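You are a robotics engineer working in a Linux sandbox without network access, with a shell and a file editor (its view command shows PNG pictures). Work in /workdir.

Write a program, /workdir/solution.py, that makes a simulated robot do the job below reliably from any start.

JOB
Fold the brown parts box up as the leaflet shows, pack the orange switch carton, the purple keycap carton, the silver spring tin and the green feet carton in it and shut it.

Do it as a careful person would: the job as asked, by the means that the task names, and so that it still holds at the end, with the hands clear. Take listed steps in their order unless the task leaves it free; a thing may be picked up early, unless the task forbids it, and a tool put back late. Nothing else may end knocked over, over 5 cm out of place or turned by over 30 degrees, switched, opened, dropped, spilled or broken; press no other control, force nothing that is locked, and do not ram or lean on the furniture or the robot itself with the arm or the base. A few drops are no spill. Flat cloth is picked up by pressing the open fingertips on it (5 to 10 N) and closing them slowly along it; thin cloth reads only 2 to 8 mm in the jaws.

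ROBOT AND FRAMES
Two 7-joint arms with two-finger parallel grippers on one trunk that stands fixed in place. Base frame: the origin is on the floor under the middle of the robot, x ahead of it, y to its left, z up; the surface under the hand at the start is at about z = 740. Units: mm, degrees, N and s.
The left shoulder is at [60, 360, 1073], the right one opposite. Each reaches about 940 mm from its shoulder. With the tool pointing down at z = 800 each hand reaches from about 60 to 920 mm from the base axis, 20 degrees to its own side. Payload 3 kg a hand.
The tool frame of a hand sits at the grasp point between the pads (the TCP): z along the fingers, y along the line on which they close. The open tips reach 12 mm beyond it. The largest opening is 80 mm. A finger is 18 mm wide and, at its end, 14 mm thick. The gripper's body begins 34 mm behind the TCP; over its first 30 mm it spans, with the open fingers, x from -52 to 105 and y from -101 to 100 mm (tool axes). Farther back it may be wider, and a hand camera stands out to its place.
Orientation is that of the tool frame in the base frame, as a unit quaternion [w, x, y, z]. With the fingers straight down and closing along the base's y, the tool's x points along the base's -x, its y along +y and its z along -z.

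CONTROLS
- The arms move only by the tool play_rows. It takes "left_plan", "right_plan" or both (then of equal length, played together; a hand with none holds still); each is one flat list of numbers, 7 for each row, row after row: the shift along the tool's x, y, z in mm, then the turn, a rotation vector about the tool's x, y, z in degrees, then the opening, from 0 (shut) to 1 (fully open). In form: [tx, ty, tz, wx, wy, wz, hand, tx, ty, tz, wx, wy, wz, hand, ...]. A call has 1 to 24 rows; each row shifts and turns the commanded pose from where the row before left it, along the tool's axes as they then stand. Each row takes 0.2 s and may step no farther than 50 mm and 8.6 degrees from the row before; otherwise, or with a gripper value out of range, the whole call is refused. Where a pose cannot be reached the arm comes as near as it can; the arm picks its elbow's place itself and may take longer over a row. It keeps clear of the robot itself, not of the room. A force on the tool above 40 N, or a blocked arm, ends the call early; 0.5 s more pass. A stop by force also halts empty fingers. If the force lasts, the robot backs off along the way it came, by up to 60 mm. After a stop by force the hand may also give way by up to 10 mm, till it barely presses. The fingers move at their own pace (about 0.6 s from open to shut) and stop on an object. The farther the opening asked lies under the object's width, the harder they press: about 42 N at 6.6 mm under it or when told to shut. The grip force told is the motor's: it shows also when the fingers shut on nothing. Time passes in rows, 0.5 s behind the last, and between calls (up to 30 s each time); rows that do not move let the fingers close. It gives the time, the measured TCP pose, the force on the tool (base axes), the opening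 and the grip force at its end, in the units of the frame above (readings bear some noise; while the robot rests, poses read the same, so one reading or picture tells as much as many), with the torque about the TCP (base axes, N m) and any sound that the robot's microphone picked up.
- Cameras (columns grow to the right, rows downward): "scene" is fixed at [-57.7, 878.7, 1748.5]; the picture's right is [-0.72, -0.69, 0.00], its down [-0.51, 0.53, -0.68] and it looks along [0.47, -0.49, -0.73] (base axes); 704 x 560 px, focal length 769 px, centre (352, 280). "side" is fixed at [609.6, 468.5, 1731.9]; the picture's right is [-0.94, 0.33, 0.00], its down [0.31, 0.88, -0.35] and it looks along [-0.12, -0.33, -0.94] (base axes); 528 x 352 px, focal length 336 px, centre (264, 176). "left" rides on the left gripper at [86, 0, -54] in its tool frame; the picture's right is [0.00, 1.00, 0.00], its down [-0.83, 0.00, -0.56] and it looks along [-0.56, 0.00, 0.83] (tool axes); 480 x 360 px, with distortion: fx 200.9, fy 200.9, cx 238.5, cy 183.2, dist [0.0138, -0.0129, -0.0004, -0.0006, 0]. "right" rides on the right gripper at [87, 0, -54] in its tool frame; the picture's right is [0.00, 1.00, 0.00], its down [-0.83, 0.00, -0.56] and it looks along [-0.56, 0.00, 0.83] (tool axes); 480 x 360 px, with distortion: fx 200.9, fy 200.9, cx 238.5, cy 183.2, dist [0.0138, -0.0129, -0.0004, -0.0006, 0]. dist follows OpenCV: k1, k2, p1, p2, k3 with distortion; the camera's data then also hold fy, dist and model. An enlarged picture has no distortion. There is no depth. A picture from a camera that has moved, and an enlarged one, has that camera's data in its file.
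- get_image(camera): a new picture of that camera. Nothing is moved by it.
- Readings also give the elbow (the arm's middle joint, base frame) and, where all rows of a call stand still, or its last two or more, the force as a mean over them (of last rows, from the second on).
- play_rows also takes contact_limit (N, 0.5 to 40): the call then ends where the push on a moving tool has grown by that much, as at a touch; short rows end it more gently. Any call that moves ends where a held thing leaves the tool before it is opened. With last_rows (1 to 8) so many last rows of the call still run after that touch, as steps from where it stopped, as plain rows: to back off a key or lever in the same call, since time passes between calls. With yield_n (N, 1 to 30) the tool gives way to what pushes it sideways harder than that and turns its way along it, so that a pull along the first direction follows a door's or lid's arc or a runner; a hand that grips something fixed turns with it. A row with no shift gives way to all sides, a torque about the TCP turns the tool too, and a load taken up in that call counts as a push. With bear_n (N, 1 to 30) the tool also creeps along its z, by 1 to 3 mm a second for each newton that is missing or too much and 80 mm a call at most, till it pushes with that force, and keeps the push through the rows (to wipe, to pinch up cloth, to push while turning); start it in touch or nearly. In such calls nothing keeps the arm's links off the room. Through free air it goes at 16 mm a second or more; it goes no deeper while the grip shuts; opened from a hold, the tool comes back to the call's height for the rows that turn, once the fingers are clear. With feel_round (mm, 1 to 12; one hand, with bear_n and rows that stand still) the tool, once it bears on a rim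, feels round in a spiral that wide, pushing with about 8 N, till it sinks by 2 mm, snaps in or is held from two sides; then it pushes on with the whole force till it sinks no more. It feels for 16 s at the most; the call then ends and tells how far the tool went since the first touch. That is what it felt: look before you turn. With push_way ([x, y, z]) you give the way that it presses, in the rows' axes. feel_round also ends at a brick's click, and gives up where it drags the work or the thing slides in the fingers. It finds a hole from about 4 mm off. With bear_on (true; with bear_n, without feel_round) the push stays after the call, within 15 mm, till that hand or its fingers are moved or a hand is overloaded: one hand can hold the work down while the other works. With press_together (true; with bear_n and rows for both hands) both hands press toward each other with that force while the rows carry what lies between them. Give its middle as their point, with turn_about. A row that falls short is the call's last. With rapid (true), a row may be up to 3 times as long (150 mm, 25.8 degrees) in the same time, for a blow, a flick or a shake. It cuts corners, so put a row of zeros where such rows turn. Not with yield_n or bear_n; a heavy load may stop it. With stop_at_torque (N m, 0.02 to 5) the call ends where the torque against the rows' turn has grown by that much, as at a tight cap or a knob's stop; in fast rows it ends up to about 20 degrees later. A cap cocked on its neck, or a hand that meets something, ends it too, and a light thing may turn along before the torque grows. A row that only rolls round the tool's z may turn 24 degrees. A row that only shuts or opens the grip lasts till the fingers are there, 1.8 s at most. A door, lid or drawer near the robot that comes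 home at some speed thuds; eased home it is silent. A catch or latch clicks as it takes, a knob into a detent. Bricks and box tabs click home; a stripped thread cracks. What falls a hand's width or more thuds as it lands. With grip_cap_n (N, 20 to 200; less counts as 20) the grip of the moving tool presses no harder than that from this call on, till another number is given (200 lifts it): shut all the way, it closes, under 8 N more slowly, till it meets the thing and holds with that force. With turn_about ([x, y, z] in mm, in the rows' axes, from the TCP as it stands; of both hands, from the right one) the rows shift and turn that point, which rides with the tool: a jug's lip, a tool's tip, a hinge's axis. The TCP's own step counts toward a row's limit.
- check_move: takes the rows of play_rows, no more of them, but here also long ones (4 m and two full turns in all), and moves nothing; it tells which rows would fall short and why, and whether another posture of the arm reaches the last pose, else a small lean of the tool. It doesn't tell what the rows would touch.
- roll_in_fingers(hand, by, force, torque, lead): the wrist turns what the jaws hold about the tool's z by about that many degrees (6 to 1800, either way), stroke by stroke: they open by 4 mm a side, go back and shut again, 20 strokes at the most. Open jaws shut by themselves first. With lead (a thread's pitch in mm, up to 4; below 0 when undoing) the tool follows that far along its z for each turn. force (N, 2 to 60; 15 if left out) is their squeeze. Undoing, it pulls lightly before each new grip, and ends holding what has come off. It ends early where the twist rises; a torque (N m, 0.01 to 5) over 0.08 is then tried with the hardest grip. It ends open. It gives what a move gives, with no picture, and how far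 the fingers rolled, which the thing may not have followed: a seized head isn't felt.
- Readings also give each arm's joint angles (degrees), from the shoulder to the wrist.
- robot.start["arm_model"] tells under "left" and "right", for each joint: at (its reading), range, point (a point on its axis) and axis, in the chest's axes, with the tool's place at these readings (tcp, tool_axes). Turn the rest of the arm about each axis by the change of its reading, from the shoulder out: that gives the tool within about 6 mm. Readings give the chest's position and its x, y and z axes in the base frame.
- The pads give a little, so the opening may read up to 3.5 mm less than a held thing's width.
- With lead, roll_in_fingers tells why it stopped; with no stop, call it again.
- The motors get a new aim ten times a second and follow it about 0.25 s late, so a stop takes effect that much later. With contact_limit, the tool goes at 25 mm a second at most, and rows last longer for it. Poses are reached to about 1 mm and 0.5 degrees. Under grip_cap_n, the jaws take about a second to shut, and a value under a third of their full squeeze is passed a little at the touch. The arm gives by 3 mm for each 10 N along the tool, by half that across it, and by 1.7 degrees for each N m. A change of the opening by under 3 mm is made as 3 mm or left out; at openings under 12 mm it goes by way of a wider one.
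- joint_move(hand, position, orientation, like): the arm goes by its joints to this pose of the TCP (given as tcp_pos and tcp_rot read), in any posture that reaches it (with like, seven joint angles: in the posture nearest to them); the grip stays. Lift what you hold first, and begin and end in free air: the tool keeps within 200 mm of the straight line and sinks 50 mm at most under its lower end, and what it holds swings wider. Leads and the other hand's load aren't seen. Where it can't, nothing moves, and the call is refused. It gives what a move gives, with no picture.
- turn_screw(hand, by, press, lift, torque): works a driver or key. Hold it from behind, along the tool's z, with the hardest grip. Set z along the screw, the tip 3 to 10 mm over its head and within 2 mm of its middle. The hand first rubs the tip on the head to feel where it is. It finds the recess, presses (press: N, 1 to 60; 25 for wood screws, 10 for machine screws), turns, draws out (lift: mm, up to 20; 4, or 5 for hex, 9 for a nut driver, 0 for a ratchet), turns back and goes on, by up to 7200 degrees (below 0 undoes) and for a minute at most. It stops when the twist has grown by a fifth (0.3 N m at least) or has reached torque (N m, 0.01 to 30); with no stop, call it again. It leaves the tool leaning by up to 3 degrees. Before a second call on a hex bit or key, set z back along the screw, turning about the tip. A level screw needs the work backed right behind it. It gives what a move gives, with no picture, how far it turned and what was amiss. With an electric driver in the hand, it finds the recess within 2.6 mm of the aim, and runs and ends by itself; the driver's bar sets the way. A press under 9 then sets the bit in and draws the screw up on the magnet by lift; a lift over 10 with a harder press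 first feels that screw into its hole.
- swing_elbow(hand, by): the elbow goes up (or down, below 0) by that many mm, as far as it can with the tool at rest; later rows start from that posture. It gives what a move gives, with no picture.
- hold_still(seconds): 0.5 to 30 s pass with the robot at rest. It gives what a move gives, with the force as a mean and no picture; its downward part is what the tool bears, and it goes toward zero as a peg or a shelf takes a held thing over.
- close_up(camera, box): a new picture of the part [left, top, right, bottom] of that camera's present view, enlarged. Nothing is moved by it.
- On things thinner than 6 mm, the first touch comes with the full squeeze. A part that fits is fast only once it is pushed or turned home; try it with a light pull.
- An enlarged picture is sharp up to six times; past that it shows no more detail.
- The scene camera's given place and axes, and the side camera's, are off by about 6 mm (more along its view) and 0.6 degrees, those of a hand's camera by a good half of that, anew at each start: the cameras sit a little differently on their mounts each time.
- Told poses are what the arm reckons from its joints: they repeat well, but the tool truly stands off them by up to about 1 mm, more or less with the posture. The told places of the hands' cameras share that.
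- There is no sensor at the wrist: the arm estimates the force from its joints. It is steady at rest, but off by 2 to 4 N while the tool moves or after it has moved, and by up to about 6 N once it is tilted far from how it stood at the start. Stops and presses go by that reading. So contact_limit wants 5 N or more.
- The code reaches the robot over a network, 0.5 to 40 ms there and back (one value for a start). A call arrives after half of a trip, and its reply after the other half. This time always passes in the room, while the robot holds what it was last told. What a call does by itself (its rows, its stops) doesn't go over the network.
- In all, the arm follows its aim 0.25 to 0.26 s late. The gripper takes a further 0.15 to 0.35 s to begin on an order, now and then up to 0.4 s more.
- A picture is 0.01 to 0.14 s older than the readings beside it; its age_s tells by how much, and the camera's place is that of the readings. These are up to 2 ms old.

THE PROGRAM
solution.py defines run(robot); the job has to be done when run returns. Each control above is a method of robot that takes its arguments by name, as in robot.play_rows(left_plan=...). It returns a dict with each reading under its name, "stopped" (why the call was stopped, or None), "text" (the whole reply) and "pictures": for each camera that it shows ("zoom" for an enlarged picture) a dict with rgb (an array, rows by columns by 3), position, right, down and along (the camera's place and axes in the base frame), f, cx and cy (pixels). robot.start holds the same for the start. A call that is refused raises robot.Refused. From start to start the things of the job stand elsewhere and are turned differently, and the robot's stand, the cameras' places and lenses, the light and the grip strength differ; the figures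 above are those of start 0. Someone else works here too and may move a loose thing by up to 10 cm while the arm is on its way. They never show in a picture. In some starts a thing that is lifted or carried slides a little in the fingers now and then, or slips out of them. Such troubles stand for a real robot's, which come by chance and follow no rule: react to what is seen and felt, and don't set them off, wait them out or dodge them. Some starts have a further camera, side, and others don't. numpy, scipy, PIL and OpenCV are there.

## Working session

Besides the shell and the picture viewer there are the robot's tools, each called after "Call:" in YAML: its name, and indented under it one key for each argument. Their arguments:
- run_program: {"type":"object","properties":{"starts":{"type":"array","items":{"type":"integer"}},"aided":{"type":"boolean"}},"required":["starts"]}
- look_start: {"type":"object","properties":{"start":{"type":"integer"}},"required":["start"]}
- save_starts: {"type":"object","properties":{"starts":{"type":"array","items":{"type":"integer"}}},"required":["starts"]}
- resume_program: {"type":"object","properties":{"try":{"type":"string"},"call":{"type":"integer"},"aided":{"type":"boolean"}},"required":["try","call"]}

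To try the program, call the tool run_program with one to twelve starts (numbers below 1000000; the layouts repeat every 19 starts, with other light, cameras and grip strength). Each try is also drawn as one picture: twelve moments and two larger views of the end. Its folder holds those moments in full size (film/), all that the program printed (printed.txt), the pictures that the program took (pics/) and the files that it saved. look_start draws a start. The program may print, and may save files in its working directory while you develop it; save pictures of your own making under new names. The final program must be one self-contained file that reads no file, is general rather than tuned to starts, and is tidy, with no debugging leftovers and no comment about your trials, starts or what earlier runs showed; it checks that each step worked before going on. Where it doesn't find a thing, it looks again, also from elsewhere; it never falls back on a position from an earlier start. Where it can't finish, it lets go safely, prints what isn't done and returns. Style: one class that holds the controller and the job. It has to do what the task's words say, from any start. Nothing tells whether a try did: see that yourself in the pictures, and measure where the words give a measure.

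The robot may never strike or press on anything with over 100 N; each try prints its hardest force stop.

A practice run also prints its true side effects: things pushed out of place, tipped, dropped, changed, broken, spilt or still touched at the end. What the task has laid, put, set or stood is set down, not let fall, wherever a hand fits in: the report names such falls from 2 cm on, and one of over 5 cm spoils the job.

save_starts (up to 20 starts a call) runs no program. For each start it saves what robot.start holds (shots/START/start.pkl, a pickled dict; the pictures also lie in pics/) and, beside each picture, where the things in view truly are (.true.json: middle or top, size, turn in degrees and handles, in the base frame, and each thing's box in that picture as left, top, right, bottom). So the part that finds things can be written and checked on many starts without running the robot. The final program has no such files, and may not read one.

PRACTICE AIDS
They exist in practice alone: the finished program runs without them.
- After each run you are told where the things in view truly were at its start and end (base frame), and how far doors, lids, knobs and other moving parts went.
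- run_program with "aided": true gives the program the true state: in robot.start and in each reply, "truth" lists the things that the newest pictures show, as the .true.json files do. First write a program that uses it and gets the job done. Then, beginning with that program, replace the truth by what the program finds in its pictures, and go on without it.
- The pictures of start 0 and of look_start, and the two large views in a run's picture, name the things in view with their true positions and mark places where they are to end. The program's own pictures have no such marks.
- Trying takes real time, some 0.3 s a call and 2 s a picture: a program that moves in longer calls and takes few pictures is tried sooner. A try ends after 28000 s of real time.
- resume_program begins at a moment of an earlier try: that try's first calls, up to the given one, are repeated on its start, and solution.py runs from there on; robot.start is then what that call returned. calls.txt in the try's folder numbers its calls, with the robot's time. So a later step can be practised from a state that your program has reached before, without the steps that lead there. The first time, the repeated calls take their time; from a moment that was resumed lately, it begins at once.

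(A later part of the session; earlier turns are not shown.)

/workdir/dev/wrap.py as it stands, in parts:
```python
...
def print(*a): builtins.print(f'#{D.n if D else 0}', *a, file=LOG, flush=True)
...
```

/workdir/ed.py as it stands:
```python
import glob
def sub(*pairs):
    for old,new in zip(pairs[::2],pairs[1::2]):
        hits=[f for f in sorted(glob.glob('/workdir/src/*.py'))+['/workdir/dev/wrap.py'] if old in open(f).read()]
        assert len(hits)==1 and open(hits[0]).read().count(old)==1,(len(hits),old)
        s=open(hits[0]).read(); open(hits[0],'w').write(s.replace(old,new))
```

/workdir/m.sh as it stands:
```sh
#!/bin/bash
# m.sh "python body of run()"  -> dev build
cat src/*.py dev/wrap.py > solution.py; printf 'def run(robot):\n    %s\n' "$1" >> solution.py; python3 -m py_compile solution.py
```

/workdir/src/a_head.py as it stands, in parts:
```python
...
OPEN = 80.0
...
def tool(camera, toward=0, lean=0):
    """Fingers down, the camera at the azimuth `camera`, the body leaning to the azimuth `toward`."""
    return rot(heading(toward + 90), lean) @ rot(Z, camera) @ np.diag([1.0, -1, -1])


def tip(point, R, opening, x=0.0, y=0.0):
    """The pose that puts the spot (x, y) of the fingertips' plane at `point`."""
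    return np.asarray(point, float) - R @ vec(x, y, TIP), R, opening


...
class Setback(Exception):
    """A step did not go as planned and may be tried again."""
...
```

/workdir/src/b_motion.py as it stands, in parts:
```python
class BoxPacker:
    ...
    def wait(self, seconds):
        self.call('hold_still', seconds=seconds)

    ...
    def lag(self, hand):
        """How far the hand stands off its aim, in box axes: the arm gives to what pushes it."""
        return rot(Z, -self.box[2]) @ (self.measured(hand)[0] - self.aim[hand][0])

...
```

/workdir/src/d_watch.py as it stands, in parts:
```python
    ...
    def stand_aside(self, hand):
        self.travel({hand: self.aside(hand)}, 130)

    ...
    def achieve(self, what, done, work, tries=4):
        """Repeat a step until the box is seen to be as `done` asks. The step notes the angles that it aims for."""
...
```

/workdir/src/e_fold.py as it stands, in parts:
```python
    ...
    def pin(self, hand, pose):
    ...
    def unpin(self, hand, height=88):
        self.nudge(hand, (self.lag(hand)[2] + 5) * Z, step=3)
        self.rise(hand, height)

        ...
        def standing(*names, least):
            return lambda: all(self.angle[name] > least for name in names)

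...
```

Call:
resume_program:
  try: "097_start64"
  call: 534
  aided: true

```text
start 64: the program ran to its end; ended at 903 s after 43 calls; force stops 0; side effects: none; picture: runs/103_start64/film.png
truly, at the start (base frame, mm): brown parts box middle [555.0, 113.0, 741.0], turned -99.0 degrees; orange switch carton middle [617.0, -130.0, 754.0], turned -69.0 degrees; brown parts box inside top [556.0, 112.0, 743.0], turned -99.0 degrees; purple keycap carton middle [574.0, -244.0, 753.0], turned -76.0 degrees; silver spring tin middle [543.0, -149.0, 753.0], turned -72.0 degrees; green feet carton middle [648.0, -225.0, 753.0], turned -66.0 degrees; brown parts box front wall middle [470.0, 127.0, 741.0], turned to -0.0 degrees (shut 90.0, open 0.0); brown parts box wall top middle [442.0, 131.0, 741.0], turned to -0.0 degrees (shut 90.0, open 0.0); brown parts box right front ear middle [449.0, 7.0, 741.0], turned to -0.0 degrees (shut 90.0, open 0.0); brown parts box inner wall middle [415.0, 135.0, 741.0], turned to -0.0 degrees (shut 90.0, open 0.0); brown parts box right side middle [535.0, -7.0, 741.0], turned to 0.0 degrees (shut 90.0, open 0.0); brown parts box back wall middle [640.0, 99.0, 741.0], turned to -0.0 degrees (shut 90.0, open 0.0); brown parts box right back ear middle [620.0, -21.0, 741.0], turned to 0.0 degrees (shut 90.0, open 0.0); brown parts box left front ear middle [488.0, 246.0, 741.0], turned to -0.0 degrees (shut 90.0, open 0.0); brown parts box left side middle [574.0, 232.0, 741.0], turned to 0.0 degrees (shut 90.0, open 0.0); brown parts box left back ear middle [659.0, 218.0, 741.0], turned to 0.0 degrees (shut 90.0, open 0.0)
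truly, at the end (base frame, mm): brown parts box middle [506.0, 144.0, 741.0], turned -24.0 degrees; orange switch carton middle [515.0, 168.0, 753.0], turned 157.0 degrees; brown parts box inside top [507.0, 145.0, 743.0], turned -24.0 degrees; purple keycap carton middle [498.0, 124.0, 752.0], turned -24.0 degrees; silver spring tin middle [565.0, 115.0, 752.0], turned -70.0 degrees; green feet carton middle [447.0, 170.0, 752.0], turned -113.0 degrees; brown parts box wall top middle [483.0, 90.0, 790.0], turned to 92.7 degrees (shut 90.0, open 0.0); brown parts box lid middle [509.0, 150.0, 789.0], turned to 93.6 degrees (shut 90.0, open 0.0); brown parts box lid flap middle [486.0, 97.0, 768.0], turned to 85.8 degrees (shut 90.0, open 0.0); brown parts box inner wall middle [485.0, 93.0, 766.0], turned to 86.8 degrees (shut 90.0, open 0.0); brown parts box front wall middle [482.0, 87.0, 766.0], turned to 89.4 degrees (shut 90.0, open 0.0); brown parts box left front ear middle [421.0, 117.0, 766.0], turned to 89.6 degrees (shut 90.0, open 0.0); brown parts box right lid wing middle [593.0, 111.0, 771.0], turned to 89.7 degrees (shut 90.0, open 0.0); brown parts box left lid wing middle [424.0, 185.0, 771.0], turned to 90.3 degrees (shut 90.0, open 0.0); brown parts box right side middle [595.0, 105.0, 766.0], turned to 89.7 degrees (shut 90.0, open 0.0); brown parts box left side middle [418.0, 182.0, 766.0], turned to 89.7 degrees (shut 90.0, open 0.0)
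truly, parts that move: brown parts box front wall turns from 90 (shut) to 0 (open) degrees: -0 at the start, -0 to 91.2 on the way, 89.4 at the end; brown parts box wall top turns from 90 (shut) to 0 (open) degrees: -0 at the start, -0 to 93.6 on the way, 92.7 at the end; brown parts box right front ear turns from 90 (shut) to 0 (open) degrees: -0 at the start, -6.4 to 144.7 on the way, 89.6 at the end; brown parts box inner wall turns from 90 (shut) to 0 (open) degrees: -0 at the start, -0 to 108.7 on the way, 86.8 at the end; brown parts box right side turns from 90 (shut) to 0 (open) degrees: 0 at the start, 0 to 137.6 on the way, 89.7 at the end; brown parts box back wall turns from 90 (shut) to 0 (open) degrees: -0 at the start, -1.1 to 90.5 on the way, 87.6 at the end; brown parts box right back ear turns from 90 (shut) to 0 (open) degrees: 0 at the start, -6.4 to 145.6 on the way, 89.7 at the end; brown parts box left front ear turns from 90 (shut) to 0 (open) degrees: -0 at the start, -9.5 to 144.9 on the way, 89.6 at the end
```

```bash
cd /workdir; cut -c1-150 runs/103_start64/log.txt
```

```text
#3 r [ -0. -48.  58.] lag [0.6 0.1 0.2] 79.8 fw=89.6 wt=77.3 iw=101.7 lid=94.7 tab -54.14 4.03
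#4 r [ -0. -48.  54.] lag [-0.   0.3  0.5] 79.8 fw=89.6 wt=77.3 iw=101.7 lid=94.7 tab -54.14 4.03
#4 [-0.5  0.4 -1. ]
#5 r [ -0. -48.  52.] lag [0.1 0.1 1. ] 79.8 fw=89.6 wt=77.3 iw=101.7 lid=94.7 tab -54.14 4.03
#5 [-0.6  0.4  0.6]
#6 r [ -0. -48.  50.] lag [-0.1  0.7  1.3] 79.8 fw=89.6 wt=77.5 iw=101.6 lid=94.6 tab -54.22 4.01
#6 [-1.8 -0.2  3.3]
#7 r [ -0. -48.  48.] lag [-0.1  0.7  3.3] 79.8 fw=89.6 wt=77.5 iw=101.6 lid=94.6 tab -54.22 4.01
#7 [-0.8  1.2  4.7]
#8 r [ -0. -48.  46.] lag [-0.1  0.9  5.2] 79.8 fw=89.7 wt=77.5 iw=101.6 lid=94.6 tab -54.21 3.99
#8 [-1.3 -0.3  8.8]
#9 r [ -0. -48.  44.] lag [0.  1.7 6.8] 79.8 fw=90.5 wt=79.3 iw=100.4 lid=94.3 tab -54.64 3.68
#9 [-1.6 -1.3 12.2]
#10 r [ -0. -48.  42.] lag [-0.   1.8  8.3] 79.8 fw=90.5 wt=83.7 iw=96.8 lid=93.7 tab -55.25 3.18
#10 [-0.8 -1.  14.3]
#11 r [ -0. -48.  40.] lag [-0.   1.8  9.7] 79.8 fw=90.5 wt=88.6 iw=92.0 lid=93.6 tab -55.30 2.61
#11 [-1.2 -2.3 17.7]
#12 r [ -0. -48.  38.] lag [-0.   1.6 11.1] 79.8 fw=90.5 wt=93.2 iw=87.3 lid=93.9 tab -55.23 2.07
#12 [-1.5 -3.1 20.1]
#14 r [ -0. -48.  38.] lag [ 0.1  1.8 11. ] 79.8 fw=90.5 wt=93.6 iw=86.9 lid=94.0 tab -55.23 2.03
#15 r [ -0. -48.  60.] lag [-0.  -0.3 -0.7] 79.8 fw=89.4 wt=92.7 iw=86.8 lid=93.6 tab -54.39 2.26
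#17 r [ -0. -48. 118.] lag [ 0.3 -0.5 -1.2] 79.8 fw=89.4 wt=92.7 iw=86.8 lid=93.6 tab -54.39 2.26
```

```bash
cd /workdir
cat > tmp/e.py <<'E'
from ed import sub
sub('''    def fold(self):
''','''    def seat_tabs(self):
        """Press on the inner edge of the wall top over both tabs, which every grip on that wall draws up a little."""
        self.stand_aside('left')
        self.pin('right', tip((0, -50.5, 51), tool(270), OPEN))
        self.wait(3)
        if self.lag('right')[2] < 6:
            raise Setback('the fingers missed the wall top')
        self.angle.update({'wall top': 90, 'inner wall': 89.5})
        self.unpin('right')

    def fold(self):
''',
'''standing('lid flap', least=40), self.crease_flap)
''','''standing('lid flap', least=40), self.crease_flap)
        self.achieve('seat the tabs', standing('wall top', least=85), self.seat_tabs)
''')
E
PYTHONPATH=$PYTHONPATH:. python3 tmp/e.py; ./m.sh "start(robot).do_job()"; python3 -c "
print([(s,s%19) for s in (1009,2005,2006,2007,2008,2009,2010,2011,2012,2013)])"; cat lg.sh l1.sh
```

```text
[(1009, 2), (2005, 10), (2006, 11), (2007, 12), (2008, 13), (2009, 14), (2010, 15), (2011, 16), (2012, 17), (2013, 18)]
#!/bin/bash
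for d in $(ls -d runs/* | sort -t/ -k2 -n | tail -${1:-1}); do echo "== $d"; cut -c1-${2:-150} $d/log.txt | tr '\n' '|' | sed 's/  */ /g'; echo; tail -3 $d/printed.txt | cut -c1-200; done
#!/bin/bash
d=runs/$(ls runs | tail -1); sed 's/  */ /g; s/\[ /[/g; s/\. / /g; s/\.\]/]/g' $d/log.txt | cut -c1-${1:-170}; tail -3 $d/printed.txt | cut -c1-200
```

Call:
run_program:
  starts: [1009,2005,2006,2007,2008,2009,2010,2011,2012,2013]
  aided: true

```text
start 1009: the program ran to its end; ended at 900 s after 543 calls; force stops 0; side effects: none; picture: runs/104_start1009/film.png
truly, at the start (base frame, mm): brown parts box middle [544.0, 262.0, 741.0], turned -35.0 degrees; orange switch carton middle [584.0, -211.0, 754.0], turned 143.0 degrees; brown parts box inside top [545.0, 263.0, 743.0], turned -35.0 degrees; purple keycap carton middle [561.0, -91.0, 753.0], turned 136.0 degrees; silver spring tin middle [637.0, -156.0, 753.0], turned 140.0 degrees; green feet carton middle [508.0, -146.0, 753.0], turned 146.0 degrees; brown parts box back wall middle [593.0, 333.0, 741.0], turned to -0.0 degrees (shut 90.0, open 0.0); brown parts box lid middle [640.0, 399.0, 741.0], turned to -0.0 degrees (shut 90.0, open 0.0); brown parts box left back ear middle [494.0, 401.0, 741.0], turned to 0.0 degrees (shut 90.0, open 0.0); brown parts box right back ear middle [692.0, 263.0, 741.0], turned to 0.0 degrees (shut 90.0, open 0.0); brown parts box left lid wing middle [551.0, 464.0, 741.0], turned to 0.0 degrees (shut 90.0, open 0.0); brown parts box left side middle [444.0, 331.0, 741.0], turned to 0.0 degrees (shut 90.0, open 0.0); brown parts box right lid wing middle [731.0, 338.0, 741.0], turned to 0.0 degrees (shut 90.0, open 0.0); brown parts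 box right side middle [643.0, 192.0, 741.0], turned to 0.0 degrees (shut 90.0, open 0.0); brown parts box lid flap middle [683.0, 462.0, 741.0], turned to 0.0 degrees (shut 90.0, open 0.0); brown parts box front wall middle [494.0, 191.0, 741.0], turned to -0.0 degrees (shut 90.0, open 0.0)
truly, at the end (base frame, mm): brown parts box middle [502.0, 146.0, 741.0], turned -24.0 degrees; orange switch carton middle [513.0, 170.0, 753.0], turned -24.0 degrees; brown parts box inside top [503.0, 147.0, 743.0], turned -24.0 degrees; purple keycap carton middle [493.0, 128.0, 752.0], turned 155.0 degrees; silver spring tin middle [559.0, 119.0, 752.0], turned 140.0 degrees; green feet carton middle [445.0, 173.0, 752.0], turned 66.0 degrees; brown parts box wall top middle [478.0, 92.0, 791.0], turned to 87.3 degrees (shut 90.0, open 0.0); brown parts box right front ear middle [539.0, 65.0, 766.0], turned to 89.6 degrees (shut 90.0, open 0.0); brown parts box front wall middle [477.0, 89.0, 766.0], turned to 89.4 degrees (shut 90.0, open 0.0); brown parts box inner wall middle [480.0, 96.0, 767.0], turned to 91.9 degrees (shut 90.0, open 0.0); brown parts box lid flap middle [481.0, 100.0, 765.0], turned to 84.4 degrees (shut 90.0, open 0.0); brown parts box lid middle [505.0, 152.0, 788.0], turned to 95.3 degrees (shut 90.0, open 0.0); brown parts box right lid wing middle [588.0, 113.0, 770.0], turned to 89.4 degrees (shut 90.0, open 0.0); brown parts box right side middle [590.0, 106.0, 766.0], turned to 89.8 degrees (shut 90.0, open 0.0); brown parts box left front ear middle [417.0, 120.0, 766.0], turned to 89.6 degrees (shut 90.0, open 0.0); brown parts box left back ear middle [463.0, 227.0, 766.0], turned to 89.5 degrees (shut 90.0, open 0.0)
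truly, parts that move: brown parts box back wall turns from 90 (shut) to 0 (open) degrees: -0 at the start, -1.1 to 90.5 on the way, 87.6 at the end; brown parts box lid turns from 90 (shut) to 0 (open) degrees: -0 at the start, -0.6 to 95.3 on the way, 95.3 at the end; brown parts box left back ear turns from 90 (shut) to 0 (open) degrees: 0 at the start, -10.6 to 145.3 on the way, 89.5 at the end; brown parts box right back ear turns from 90 (shut) to 0 (open) degrees: 0 at the start, -5.8 to 145 on the way, 89.6 at the end; brown parts box left lid wing turns from 90 (shut) to 0 (open) degrees: 0 at the start, 0 to 155.6 on the way, 91.8 at the end; brown parts box left side turns from 90 (shut) to 0 (open) degrees: 0 at the start, 0 to 139.7 on the way, 89.8 at the end; brown parts box right lid wing turns from 90 (shut) to 0 (open) degrees: 0 at the start, 0 to 151.9 on the way, 89.4 at the end; brown parts box right side turns from 90 (shut) to 0 (open) degrees: 0 at the start, 0 to 137.4 on the way, 89.8 at the end

start 2005: the program ran to its end; ended at 888 s after 544 calls; force stops 0; side effects: none; picture: runs/104_start2005/film.png
truly, at the start (base frame, mm): brown parts box middle [512.0, 193.0, 741.0], turned 0.0 degrees; orange switch carton middle [486.0, -266.0, 754.0], turned -167.0 degrees; brown parts box inside top [512.0, 195.0, 743.0], turned 0.0 degrees; purple keycap carton middle [380.0, -207.0, 753.0], turned -174.0 degrees; silver spring tin middle [478.0, -190.0, 753.0], turned -170.0 degrees; green feet carton middle [388.0, -283.0, 753.0], turned -164.0 degrees; brown parts box right side middle [633.0, 193.0, 741.0], turned to 0.0 degrees (shut 90.0, open 0.0); blue order tray middle [435.0, -236.0, 746.0],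 turned -170.0 degrees; brown parts box right back ear middle [633.0, 279.0, 741.0], turned to 0.0 degrees (shut 90.0, open 0.0); brown parts box right front ear middle [633.0, 106.0, 741.0], turned to -0.0 degrees (shut 90.0, open 0.0); parts box leaflet middle [886.0, 248.0, 873.0], turned -96.0 degrees; brown parts box back wall middle [512.0, 279.0, 741.0], turned to -0.0 degrees (shut 90.0, open 0.0); brown parts box front wall middle [512.0, 107.0, 741.0], turned to -0.0 degrees (shut 90.0, open 0.0); brown parts box right lid wing middle [622.0, 363.0, 741.0], turned to 0.0 degrees (shut 90.0, open 0.0); brown parts box wall top middle [512.0, 79.0, 741.0], turned to -0.0 degrees (shut 90.0, open 0.0); teal t-shirt middle [479.0, -536.0, 786.0], its own corners (two of the hem, then the upper outer ends) [[577.0, -579.0, 742.0], [545.0, -560.0, 741.0], [575.0, -496.0, 770.0], [575.0, -511.0, 744.0]], the middle of its top edge [420.0, -515.0, 819.0], 12% lying open
truly, at the end (base frame, mm): brown parts box middle [499.0, 147.0, 741.0], turned -24.0 degrees; orange switch carton middle [511.0, 171.0, 753.0], turned 156.0 degrees; brown parts box inside top [500.0, 149.0, 743.0], turned -24.0 degrees; purple keycap carton middle [491.0, 127.0, 752.0], turned 156.0 degrees; silver spring tin middle [557.0, 119.0, 752.0], turned -169.0 degrees; green feet carton middle [442.0, 174.0, 752.0], turned 66.0 degrees; brown parts box wall top middle [475.0, 94.0, 791.0], turned to 88.5 degrees (shut 90.0, open 0.0); brown parts box right front ear middle [537.0, 66.0, 766.0], turned to 89.6 degrees (shut 90.0, open 0.0); brown parts box front wall middle [474.0, 91.0, 766.0], turned to 89.4 degrees (shut 90.0, open 0.0); brown parts box inner wall middle [477.0, 97.0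, 767.0], turned to 90.6 degrees (shut 90.0, open 0.0); brown parts box lid flap middle [479.0, 101.0, 764.0], turned to 84.3 degrees (shut 90.0, open 0.0); brown parts box lid middle [502.0, 154.0, 788.0], turned to 95.4 degrees (shut 90.0, open 0.0); brown parts box right lid wing middle [585.0, 114.0, 769.0], turned to 90.1 degrees (shut 90.0, open 0.0); brown parts box right side middle [588.0, 108.0, 766.0], turned to 89.8 degrees (shut 90.0, open 0.0); brown parts box left front ear middle [414.0, 121.0, 766.0], turned to 89.6 degrees (shut 90.0, open 0.0); brown parts box left back ear middle [460.0, 229.0, 766.0], turned to 89.5 degrees (shut 90.0, open 0.0)
truly, parts that move: brown parts box right side turns from 90 (shut) to 0 (open) degrees: 0 at the start, 0 to 138.5 on the way, 89.8 at the end; brown parts box right back ear turns from 90 (shut) to 0 (open) degrees: 0 at the start, -8.3 to 145.5 on the way, 89.3 at the end; brown parts box right front ear turns from 90 (shut) to 0 (open) degrees: -0 at the start, -8.3 to 144.7 on the way, 89.6 at the end; brown parts box back wall turns from 90 (shut) to 0 (open) degrees: -0 at the start, -1.1 to 90.5 on the way, 87.6 at the end; brown parts box front wall turns from 90 (shut) to 0 (open) degrees: -0 at the start, -0 to 91.1 on the way, 89.4 at the end; brown parts box right lid wing turns from 90 (shut) to 0 (open) degrees: 0 at the start, 0 to 153.5 on the way, 90.1 at the end; brown parts box wall top turns from 90 (shut) to 0 (open) degrees: -0 at the start, -0 to 94.3 on the way, 88.5 at the end; brown parts box lid turns from 90 (shut) to 0 (open) degrees: -0 at the start, -0.6 to 95.4 on the way, 95.4 at the end

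start 2006: the program ran to its end; ended at 897 s after 543 calls; force stops 0; side effects: none; picture: runs/104_start2006/film.png
truly, at the start (base frame, mm): brown parts box middle [491.0, 319.0, 741.0], turned 23.0 degrees; orange switch carton middle [462.0, -117.0, 754.0], turned 15.0 degrees; brown parts box inside top [490.0, 320.0, 743.0], turned 23.0 degrees; purple keycap carton middle [570.0, -171.0, 753.0], turned 8.0 degrees; silver spring tin middle [473.0, -192.0, 753.0], turned 12.0 degrees; green feet carton middle [559.0, -96.0, 753.0], turned 18.0 degrees; brown parts box front wall middle [524.0, 239.0, 741.0], turned to -0.0 degrees (shut 90.0, open 0.0); brown parts box wall top middle [535.0, 214.0, 741.0], turned to -0.0 degrees (shut 90.0, open 0.0); brown parts box inner wall middle [546.0, 188.0, 741.0], turned to -0.0 degrees (shut 90.0, open 0.0); brown parts box right front ear middle [636.0, 285.0, 741.0], turned to -0.0 degrees (shut 90.0, open 0.0); brown parts box right side middle [602.0, 366.0, 741.0], turned to 0.0 degrees (shut 90.0, open 0.0); brown parts box left front ear middle [413.0, 191.0, 741.0], turned to -0.0 degrees (shut 90.0, open 0.0); blue order tray middle [514.0, -145.0, 746.0], turned 12.0 degrees; brown parts box back wall middle [457.0, 398.0, 741.0], turned to -0.0 degrees (shut 90.0, open 0.0); brown parts box left side middle [379.0, 272.0, 741.0], turned to 0.0 degrees (shut 90.0, open 0.0); brown parts box right back ear middle [569.0, 445.0, 741.0], turned to 0.0 degrees (shut 90.0, open 0.0)
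truly, at the end (base frame, mm): brown parts box middle [499.0, 145.0, 741.0], turned -24.0 degrees; orange switch carton middle [511.0, 169.0, 753.0], turned -23.0 degrees; purple keycap carton middle [491.0, 126.0, 752.0], turned -24.0 degrees; silver spring tin middle [559.0, 116.0, 752.0], turned 13.0 degrees; green feet carton middle [439.0, 172.0, 752.0], turned -114.0 degrees; brown parts box wall top middle [476.0, 91.0, 791.0], turned to 85.9 degrees (shut 90.0, open 0.0); brown parts box front wall middle [474.0, 88.0, 766.0], turned to 89.4 degrees (shut 90.0, open 0.0); brown parts box inner wall middle [477.0, 94.0, 767.0], turned to 93.2 degrees (shut 90.0, open 0.0); brown parts box lid flap middle [479.0, 99.0, 765.0], turned to 84.5 degrees (shut 90.0, open 0.0); brown parts box lid middle [502.0, 151.0, 788.0], turned to 95.2 degrees (shut 90.0, open 0.0); brown parts box right lid wing middle [585.0, 113.0, 770.0], turned to 90.5 degrees (shut 90.0, open 0.0); brown parts box right side middle [588.0, 106.0, 766.0], turned to 89.7 degrees (shut 90.0, open 0.0); brown parts box left front ear middle [414.0, 118.0, 766.0], turned to 89.6 degrees (shut 90.0, open 0.0); brown parts box left back ear middle [459.0, 226.0, 766.0], turned to 89.6 degrees (shut 90.0, open 0.0); blue order tray middle [514.0, -145.0, 746.0], turned 12.0 degrees; brown parts box back wall middle [524.0, 202.0, 766.0], turned to 87.6 degrees (shut 90.0, open 0.0)
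truly, parts that move: brown parts box front wall turns from 90 (shut) to 0 (open) degrees: -0 at the start, -0 to 91.2 on the way, 89.4 at the end; brown parts box wall top turns from 90 (shut) to 0 (open) degrees: -0 at the start, -0 to 88.6 on the way, 85.9 at the end; brown parts box inner wall turns from 90 (shut) to 0 (open) degrees: -0 at the start, -0 to 110.2 on the way, 93.2 at the end; brown parts box right front ear turns from 90 (shut) to 0 (open) degrees: -0 at the start, -8.2 to 144.8 on the way, 89.6 at the end; brown parts box right side turns from 90 (shut) to 0 (open) degrees: 0 at the start, 0 to 138.5 on the way, 89.7 at the end; brown parts box left front ear turns from 90 (shut) to 0 (open) degrees: -0 at the start, -9.4 to 144.7 on the way, 89.6 at the end; brown parts box back wall turns from 90 (shut) to 0 (open) degrees: -0 at the start, -1.1 to 90.5 on the way, 87.6 at the end; brown parts box left side turns from 90 (shut) to 0 (open) degrees: 0 at the start, 0 to 139.1 on the way, 89.7 at the end

start 2007: the program ran to its end; ended at 896 s after 567 calls; force stops 0; side effects: none; picture: runs/104_start2007/film.png
truly, at the start (base frame, mm): brown parts box middle [597.0, 182.0, 741.0], turned -14.0 degrees; orange switch carton middle [589.0, -192.0, 754.0], turned -155.0 degrees; brown parts box inside top [597.0, 184.0, 743.0], turned -14.0 degrees; purple keycap carton middle [472.0, -156.0, 753.0], turned -162.0 degrees; silver spring tin middle [565.0, -119.0, 753.0], turned -158.0 degrees; green feet carton middle [496.0, -229.0, 753.0], turned -152.0 degrees; brown parts box back wall middle [617.0, 266.0, 741.0], turned to -0.0 degrees (shut 90.0, open 0.0); brown parts box lid middle [637.0, 344.0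, 741.0], turned to -0.0 degrees (shut 90.0, open 0.0); brown parts box left back ear middle [500.0, 294.0, 741.0], turned to 0.0 degrees (shut 90.0, open 0.0); brown parts box left side middle [479.0, 211.0, 741.0], turned to 0.0 degrees (shut 90.0, open 0.0); brown parts box right back ear middle [735.0, 236.0, 741.0], turned to 0.0 degrees (shut 90.0, open 0.0); brown parts box front wall middle [576.0, 98.0, 741.0], turned to -0.0 degrees (shut 90.0, open 0.0); brown parts box right side middle [714.0, 153.0, 741.0], turned to 0.0 degrees (shut 90.0, open 0.0); brown parts box left lid wing middle [531.0, 373.0, 741.0], turned to 0.0 degrees (shut 90.0, open 0.0); blue order tray middle [533.0, -173.0, 746.0], turned -158.0 degrees; brown parts box right lid wing middle [744.0, 321.0, 741.0], turned to 0.0 degrees (shut 90.0, open 0.0)
truly, at the end (base frame, mm): brown parts box middle [498.0, 145.0, 741.0], turned -25.0 degrees; orange switch carton middle [511.0, 169.0, 753.0], turned 154.0 degrees; purple keycap carton middle [489.0, 128.0, 752.0], turned 155.0 degrees; silver spring tin middle [556.0, 116.0, 752.0], turned -158.0 degrees; green feet carton middle [442.0, 171.0, 752.0], turned 64.0 degrees; brown parts box wall top middle [474.0, 92.0, 791.0], turned to 87.3 degrees (shut 90.0, open 0.0); brown parts box right front ear middle [535.0, 64.0, 766.0], turned to 89.6 degrees (shut 90.0, open 0.0); brown parts box front wall middle [472.0, 89.0, 766.0], turned to 89.4 degrees (shut 90.0, open 0.0); brown parts box inner wall middle [475.0, 96.0, 767.0], turned to 91.8 degrees (shut 90.0, open 0.0); brown parts box lid flap middle [477.0, 100.0, 766.0], turned to 84.9 degrees (shut 90.0, open 0.0); brown parts box lid middle [501.0, 152.0, 788.0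], turned to 94.8 degrees (shut 90.0, open 0.0); brown parts box right lid wing middle [584.0, 112.0, 770.0], turned to 91.2 degrees (shut 90.0, open 0.0); brown parts box right side middle [586.0, 105.0, 766.0], turned to 89.6 degrees (shut 90.0, open 0.0); brown parts box left front ear middle [413.0, 120.0, 766.0], turned to 89.6 degrees (shut 90.0, open 0.0); brown parts box left back ear middle [460.0, 227.0, 766.0], turned to 89.4 degrees (shut 90.0, open 0.0); brown parts box back wall middle [524.0, 202.0, 766.0], turned to 87.6 degrees (shut 90.0, open 0.0)
truly, parts that move: brown parts box back wall turns from 90 (shut) to 0 (open) degrees: -0 at the start, -1.1 to 90.5 on the way, 87.6 at the end; brown parts box lid turns from 90 (shut) to 0 (open) degrees: -0 at the start, -1.1 to 94.8 on the way, 94.8 at the end; brown parts box left back ear turns from 90 (shut) to 0 (open) degrees: 0 at the start, -9.5 to 145.3 on the way, 89.4 at the end; brown parts box left side turns from 90 (shut) to 0 (open) degrees: 0 at the start, 0 to 139.1 on the way, 89.6 at the end; brown parts box right back ear turns from 90 (shut) to 0 (open) degrees: 0 at the start, -8.4 to 145.3 on the way, 89.4 at the end; brown parts box front wall turns from 90 (shut) to 0 (open) degrees: -0 at the start, -0 to 91.1 on the way, 89.4 at the end; brown parts box right side turns from 90 (shut) to 0 (open) degrees: 0 at the start, 0 to 138.6 on the way, 89.6 at the end; brown parts box left lid wing turns from 90 (shut) to 0 (open) degrees: 0 at the start, 0 to 154.8 on the way, 91.1 at the end

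start 2008: the program ran to its end; ended at 886 s after 544 calls; force stops 0; side effects: none; picture: runs/104_start2008/film.png
truly, at the start (base frame, mm): brown parts box middle [464.0, 283.0, 741.0], turned -43.0 degrees; orange switch carton middle [452.0, -113.0, 754.0], turned -62.0 degrees; brown parts box inside top [465.0, 284.0, 743.0], turned -43.0 degrees; purple keycap carton middle [423.0, -231.0, 753.0], turned -69.0 degrees; silver spring tin middle [381.0, -140.0, 753.0], turned -65.0 degrees; green feet carton middle [494.0, -204.0, 753.0], turned -59.0 degrees; brown parts box right back ear middle [611.0, 264.0, 741.0], turned to 0.0 degrees (shut 90.0, open 0.0); brown parts box right side middle [553.0, 201.0, 741.0], turned to 0.0 degrees (shut 90.0, open 0.0); brown parts box right lid wing middle [660.0, 333.0, 741.0], turned to 0.0 degrees (shut 90.0, open 0.0); blue order tray middle [436.0, -169.0, 746.0], turned -65.0 degrees; brown parts box back wall middle [523.0, 346.0, 741.0], turned to -0.0 degrees (shut 90.0, open 0.0); brown parts box lid middle [578.0, 406.0, 741.0], turned to -0.0 degrees (shut 90.0, open 0.0); brown parts box right front ear middle [493.0, 137.0, 741.0], turned to -0.0 degrees (shut 90.0, open 0.0); teal t-shirt middle [479.0, -486.0, 786.0], its own corners (two of the hem, then the upper outer ends) [[577.0, -529.0, 742.0], [545.0, -510.0, 741.0], [576.0, -446.0, 770.0], [575.0, -460.0, 744.0]], the middle of its top edge [420.0, -465.0, 819.0], 12% lying open; brown parts box front wall middle [405.0, 220.0, 741.0], turned to -0.0 degrees (shut 90.0, open 0.0); brown parts box lid flap middle [630.0, 462.0, 741.0], turned to 0.0 degrees (shut 90.0, open 0.0)
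truly, at the end (base frame, mm): brown parts box middle [520.0, 140.0, 741.0], turned -25.0 degrees; orange switch carton middle [529.0, 165.0, 753.0], turned 154.0 degrees; purple keycap carton middle [510.0, 123.0, 752.0], turned -25.0 degrees; silver spring tin middle [575.0, 112.0, 752.0], turned -65.0 degrees; green feet carton middle [461.0, 170.0, 752.0], turned -116.0 degrees; brown parts box wall top middle [495.0, 87.0, 791.0], turned to 86.7 degrees (shut 90.0, open 0.0); brown parts box right front ear middle [556.0, 59.0, 766.0], turned to 89.6 degrees (shut 90.0, open 0.0); brown parts box front wall middle [494.0, 84.0, 766.0], turned to 89.4 degrees (shut 90.0, open 0.0); brown parts box inner wall middle [497.0, 91.0, 767.0], turned to 92.4 degrees (shut 90.0, open 0.0); brown parts box lid flap middle [499.0, 95.0, 767.0], turned to 85.5 degrees (shut 90.0, open 0.0); brown parts box lid middle [523.0, 147.0, 789.0], turned to 94.2 degrees (shut 90.0, open 0.0); brown parts box right lid wing middle [605.0, 106.0, 771.0], turned to 91.2 degrees (shut 90.0, open 0.0); brown parts box right side middle [607.0, 99.0, 766.0], turned to 89.6 degrees (shut 90.0, open 0.0); brown parts box left front ear middle [434.0, 116.0, 766.0], turned to 89.6 degrees (shut 90.0, open 0.0); brown parts box left back ear middle [482.0, 223.0, 766.0], turned to 89.4 degrees (shut 90.0, open 0.0); brown parts box right back ear middle [607.0, 164.0, 766.0], turned to 89.4 degrees (shut 90.0, open 0.0)
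truly, parts that move: brown parts box right back ear turns from 90 (shut) to 0 (open) degrees: 0 at the start, -7.2 to 144.6 on the way, 89.4 at the end; brown parts box right side turns from 90 (shut) to 0 (open) degrees: 0 at the start, 0 to 138 on the way, 89.6 at the end; brown parts box right lid wing turns from 90 (shut) to 0 (open) degrees: 0 at the start, 0 to 154.5 on the way, 91.2 at the end; brown parts box back wall turns from 90 (shut) to 0 (open) degrees: -0 at the start, -1.1 to 90.5 on the way, 87.5 at the end; brown parts box lid turns from 90 (shut) to 0 (open) degrees: -0 at the start, -0.9 to 94.2 on the way, 94.2 at the end; brown parts box right front ear turns from 90 (shut) to 0 (open) degrees: -0 at the start, -7.2 to 145.5 on the way, 89.6 at the end; brown parts box front wall turns from 90 (shut) to 0 (open) degrees: -0 at the start, -0 to 91.2 on the way, 89.4 at the end; brown parts box lid flap turns from 90 (shut) to 0 (open) degrees: 0 at the start, -0.2 to 118 on the way, 85.5 at the end

start 2009: the program ran to its end; ended at 893 s after 543 calls; force stops 0; side effects: none; picture: runs/104_start2009/film.png
truly, at the start (base frame, mm): brown parts box middle [527.0, 214.0, 741.0], turned -62.0 degrees; orange switch carton middle [463.0, -165.0, 754.0], turned 113.0 degrees; brown parts box inside top [528.0, 215.0, 743.0], turned -62.0 degrees; purple keycap carton middle [502.0, -50.0, 753.0], turned 106.0 degrees; silver spring tin middle [536.0, -144.0, 753.0], turned 110.0 degrees; green feet carton middle [429.0, -71.0, 753.0], turned 116.0 degrees; brown parts box front wall middle [450.0, 174.0, 741.0], turned to -0.0 degrees (shut 90.0, open 0.0); brown parts box wall top middle [426.0, 161.0, 741.0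], turned to -0.0 degrees (shut 90.0, open 0.0); brown parts box back wall middle [603.0, 255.0, 741.0], turned to -0.0 degrees (shut 90.0, open 0.0); brown parts box left side middle [470.0, 321.0, 741.0], turned to 0.0 degrees (shut 90.0, open 0.0); brown parts box inner wall middle [402.0, 148.0, 741.0], turned to -0.0 degrees (shut 90.0, open 0.0); brown parts box left front ear middle [392.0, 280.0, 741.0], turned to -0.0 degrees (shut 90.0, open 0.0); brown parts box right side middle [584.0, 107.0, 741.0], turned to 0.0 degrees (shut 90.0, open 0.0); brown parts box right front ear middle [506.0, 66.0, 741.0], turned to -0.0 degrees (shut 90.0, open 0.0); brown parts box left back ear middle [545.0, 361.0, 741.0], turned to 0.0 degrees (shut 90.0, open 0.0); brown parts box right back ear middle [659.0, 148.0, 741.0], turned to 0.0 degrees (shut 90.0, open 0.0)
truly, at the end (base frame, mm): brown parts box middle [502.0, 152.0, 741.0], turned -25.0 degrees; orange switch carton middle [513.0, 177.0, 753.0], turned -25.0 degrees; purple keycap carton middle [493.0, 134.0, 752.0], turned 155.0 degrees; silver spring tin middle [559.0, 125.0, 752.0], turned 110.0 degrees; green feet carton middle [446.0, 180.0, 752.0], turned 65.0 degrees; brown parts box wall top middle [478.0, 99.0, 791.0], turned to 86.3 degrees (shut 90.0, open 0.0); brown parts box front wall middle [476.0, 96.0, 766.0], turned to 89.4 degrees (shut 90.0, open 0.0); brown parts box inner wall middle [479.0, 103.0, 767.0], turned to 92.8 degrees (shut 90.0, open 0.0); brown parts box lid flap middle [481.0, 107.0, 765.0], turned to 84.4 degrees (shut 90.0, open 0.0); brown parts box lid middle [505.0, 159.0, 788.0], turned to 95.2 degrees (shut 90.0, open 0.0); brown parts box right lid wing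 middle [588.0, 119.0, 770.0], turned to 89.7 degrees (shut 90.0, open 0.0); brown parts box right side middle [590.0, 112.0, 766.0], turned to 89.8 degrees (shut 90.0, open 0.0); blue order tray middle [483.0, -110.0, 746.0], turned 110.0 degrees; brown parts box left front ear middle [416.0, 127.0, 766.0], turned to 89.6 degrees (shut 90.0, open 0.0); brown parts box left back ear middle [464.0, 234.0, 766.0], turned to 89.6 degrees (shut 90.0, open 0.0); brown parts box back wall middle [528.0, 209.0, 766.0], turned to 87.6 degrees (shut 90.0, open 0.0)
truly, parts that move: brown parts box front wall turns from 90 (shut) to 0 (open) degrees: -0 at the start, -0 to 91.2 on the way, 89.4 at the end; brown parts box wall top turns from 90 (shut) to 0 (open) degrees: -0 at the start, -0 to 92.4 on the way, 86.3 at the end; brown parts box back wall turns from 90 (shut) to 0 (open) degrees: -0 at the start, -1.1 to 90.5 on the way, 87.6 at the end; brown parts box left side turns from 90 (shut) to 0 (open) degrees: 0 at the start, 0 to 140 on the way, 89.8 at the end; brown parts box inner wall turns from 90 (shut) to 0 (open) degrees: -0 at the start, -0 to 108.1 on the way, 92.8 at the end; brown parts box left front ear turns from 90 (shut) to 0 (open) degrees: -0 at the start, -11.3 to 144.6 on the way, 89.6 at the end; brown parts box right side turns from 90 (shut) to 0 (open) degrees: 0 at the start, 0 to 137.8 on the way, 89.8 at the end; brown parts box right front ear turns from 90 (shut) to 0 (open) degrees: -0 at the start, -6.8 to 145 on the way, 89.6 at the end

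start 2010: the program ran to its end; ended at 911 s after 545 calls; force stops 0; side effects: none; picture: runs/104_start2010/film.png
truly, at the start (base frame, mm): brown parts box middle [456.0, 42.0, 741.0], turned -15.0 degrees; orange switch carton middle [457.0, -306.0, 754.0], turned 79.0 degrees; brown parts box inside top [457.0, 44.0, 743.0], turned -15.0 degrees; purple keycap carton middle [553.0, -231.0, 753.0], turned 72.0 degrees; silver spring tin middle [529.0, -328.0, 753.0], turned 76.0 degrees; green feet carton middle [480.0, -208.0, 753.0], turned 82.0 degrees; blue order tray middle [504.0, -271.0, 746.0], turned 76.0 degrees; brown parts box back wall middle [479.0, 125.0, 741.0], turned to -0.0 degrees (shut 90.0, open 0.0); brown parts box right side middle [573.0, 10.0, 741.0], turned to 0.0 degrees (shut 90.0, open 0.0); brown parts box front wall middle [433.0, -41.0, 741.0], turned to -0.0 degrees (shut 90.0, open 0.0); brown parts box right back ear middle [596.0, 93.0, 741.0], turned to 0.0 degrees (shut 90.0, open 0.0); brown parts box wall top middle [426.0, -68.0, 741.0], turned to -0.0 degrees (shut 90.0, open 0.0); brown parts box right front ear middle [550.0, -74.0, 741.0], turned to -0.0 degrees (shut 90.0, open 0.0); brown parts box left side middle [339.0, 74.0, 741.0], turned to 0.0 degrees (shut 90.0, open 0.0); brown parts box lid middle [501.0, 203.0, 741.0], turned to -0.0 degrees (shut 90.0, open 0.0); teal t-shirt middle [479.0, -636.0, 786.0], its own corners (two of the hem, then the upper outer ends) [[578.0, -679.0, 742.0], [545.0, -660.0, 741.0], [576.0, -596.0, 770.0], [575.0, -610.0, 744.0]], the middle of its top edge [420.0, -615.0, 819.0], 12% lying open
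truly, at the end (base frame, mm): brown parts box middle [521.0, 139.0, 741.0], turned -26.0 degrees; orange switch carton middle [532.0, 163.0, 753.0], turned -26.0 degrees; purple keycap carton middle [511.0, 121.0, 752.0], turned -26.0 degrees; silver spring tin middle [576.0, 110.0, 752.0], turned 76.0 degrees; green feet carton middle [463.0, 168.0, 752.0], turned -116.0 degrees; brown parts box wall top middle [496.0, 86.0, 791.0], turned to 87.2 degrees (shut 90.0, open 0.0); brown parts box right front ear middle [556.0, 57.0, 766.0], turned to 89.6 degrees (shut 90.0, open 0.0); brown parts box front wall middle [494.0, 83.0, 766.0], turned to 89.4 degrees (shut 90.0, open 0.0); brown parts box inner wall middle [497.0, 89.0, 767.0], turned to 92.0 degrees (shut 90.0, open 0.0); brown parts box lid flap middle [499.0, 93.0, 767.0], turned to 85.5 degrees (shut 90.0, open 0.0); brown parts box lid middle [524.0, 145.0, 789.0], turned to 94.1 degrees (shut 90.0, open 0.0); brown parts box right lid wing middle [606.0, 103.0, 771.0], turned to 89.6 degrees (shut 90.0, open 0.0); brown parts box right side middle [608.0, 97.0, 766.0], turned to 89.6 degrees (shut 90.0, open 0.0); brown parts box left front ear middle [435.0, 115.0, 766.0], turned to 89.6 degrees (shut 90.0, open 0.0); brown parts box left back ear middle [483.0, 221.0, 766.0], turned to 89.4 degrees (shut 90.0, open 0.0); brown parts box back wall middle [548.0, 195.0, 766.0], turned to 87.5 degrees (shut 90.0, open 0.0)
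truly, parts that move: brown parts box back wall turns from 90 (shut) to 0 (open) degrees: -0 at the start, -1.1 to 90.5 on the way, 87.5 at the end; brown parts box right side turns from 90 (shut) to 0 (open) degrees: 0 at the start, 0 to 137.8 on the way, 89.6 at the end; brown parts box front wall turns from 90 (shut) to 0 (open) degrees: -0 at the start, -0 to 91.2 on the way, 89.4 at the end; brown parts box right back ear turns from 90 (shut) to 0 (open) degrees: 0 at the start, -6.7 to 144.3 on the way, 90 at the end; brown parts box wall top turns from 90 (shut) to 0 (open) degrees: -0 at the start, -0 to 87.2 on the way, 87.2 at the end; brown parts box right front ear turns from 90 (shut) to 0 (open) degrees: -0 at the start, -6.7 to 145.7 on the way, 89.6 at the end; brown parts box left side turns from 90 (shut) to 0 (open) degrees: 0 at the start, 0 to 139.7 on the way, 89.6 at the end; brown parts box lid turns from 90 (shut) to 0 (open) degrees: -0 at the start, -0.2 to 94.1 on the way, 94.1 at the end

start 2011: the program ran to its end; ended at 940 s after 574 calls; force stops 0; side effects: none; picture: runs/104_start2011/film.png
truly, at the start (base frame, mm): brown parts box middle [435.0, 203.0, 741.0], turned -80.0 degrees; orange switch carton middle [446.0, -160.0, 754.0], turned 101.0 degrees; brown parts box inside top [436.0, 203.0, 743.0], turned -80.0 degrees; purple keycap carton middle [508.0, -55.0, 753.0], turned 94.0 degrees; silver spring tin middle [522.0, -153.0, 753.0], turned 98.0 degrees; green feet carton middle [432.0, -61.0, 753.0], turned 104.0 degrees; brown parts box lid flap middle [675.0, 244.0, 741.0], turned to 0.0 degrees (shut 90.0, open 0.0); brown parts box lid middle [600.0, 231.0, 741.0], turned to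 -0.0 degrees (shut 90.0, open 0.0); brown parts box right lid wing middle [621.0, 123.0, 741.0], turned to 0.0 degrees (shut 90.0, open 0.0); parts box leaflet middle [896.0, 245.0, 873.0], turned -98.0 degrees; brown parts box back wall middle [520.0, 217.0, 741.0], turned to -0.0 degrees (shut 90.0, open 0.0); brown parts box left lid wing middle [584.0, 340.0, 741.0], turned to 0.0 degrees (shut 90.0, open 0.0); brown parts box right back ear middle [539.0, 98.0, 741.0], turned to 0.0 degrees (shut 90.0, open 0.0); brown parts box left back ear middle [499.0, 337.0, 741.0], turned to 0.0 degrees (shut 90.0, open 0.0); teal t-shirt middle [479.0, -536.0, 786.0], its own corners (two of the hem, then the upper outer ends) [[577.0, -579.0, 742.0], [545.0, -560.0, 741.0], [575.0, -496.0, 770.0], [575.0, -511.0, 744.0]], the middle of its top edge [420.0, -515.0, 819.0], 12% lying open; blue order tray middle [478.0, -109.0, 746.0], turned 98.0 degrees
truly, at the end (base frame, mm): brown parts box middle [511.0, 145.0, 741.0], turned -25.0 degrees; orange switch carton middle [521.0, 168.0, 753.0], turned -25.0 degrees; brown parts box inside top [511.0, 146.0, 743.0], turned -25.0 degrees; purple keycap carton middle [501.0, 125.0, 752.0], turned 155.0 degrees; silver spring tin middle [569.0, 116.0, 752.0], turned 99.0 degrees; green feet carton middle [453.0, 171.0, 752.0], turned 65.0 degrees; brown parts box wall top middle [486.0, 91.0, 791.0], turned to 88.9 degrees (shut 90.0, open 0.0); brown parts box right front ear middle [547.0, 63.0, 766.0], turned to 89.6 degrees (shut 90.0, open 0.0); brown parts box front wall middle [485.0, 88.0, 766.0], turned to 89.4 degrees (shut 90.0, open 0.0); brown parts box inner wall middle [488.0, 95.0, 767.0], turned to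 90.3 degrees (shut 90.0, open 0.0); brown parts box lid flap middle [490.0, 99.0, 764.0], turned to 84.2 degrees (shut 90.0, open 0.0); brown parts box lid middle [514.0, 151.0, 787.0], turned to 95.4 degrees (shut 90.0, open 0.0); brown parts box right lid wing middle [596.0, 111.0, 769.0], turned to 90.1 degrees (shut 90.0, open 0.0); brown parts box right side middle [598.0, 104.0, 766.0], turned to 89.8 degrees (shut 90.0, open 0.0); brown parts box left front ear middle [425.0, 120.0, 766.0], turned to 89.6 degrees (shut 90.0, open 0.0); blue order tray middle [478.0, -109.0, 746.0], turned 98.0 degrees
truly, parts that move: brown parts box lid flap turns from 90 (shut) to 0 (open) degrees: 0 at the start, -0.7 to 117.3 on the way, 84.2 at the end; brown parts box lid turns from 90 (shut) to 0 (open) degrees: -0 at the start, -0.6 to 95.4 on the way, 95.4 at the end; brown parts box right lid wing turns from 90 (shut) to 0 (open) degrees: 0 at the start, 0 to 154.2 on the way, 90.1 at the end; brown parts box back wall turns from 90 (shut) to 0 (open) degrees: -0 at the start, -1.1 to 90.5 on the way, 87.6 at the end; brown parts box left lid wing turns from 90 (shut) to 0 (open) degrees: 0 at the start, 0 to 154.2 on the way, 90.4 at the end; brown parts box right back ear turns from 90 (shut) to 0 (open) degrees: 0 at the start, -8.7 to 145 on the way, 90 at the end; brown parts box left back ear turns from 90 (shut) to 0 (open) degrees: 0 at the start, -10.7 to 144.8 on the way, 89.4 at the end; brown parts box right side turns from 90 (shut) to 0 (open) degrees: 0 at the start, 0 to 138.8 on the way, 89.8 at the end

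start 2012: the program ran to its end; ended at 878 s after 543 calls; force stops 0; side effects: none; picture: runs/104_start2012/film.png
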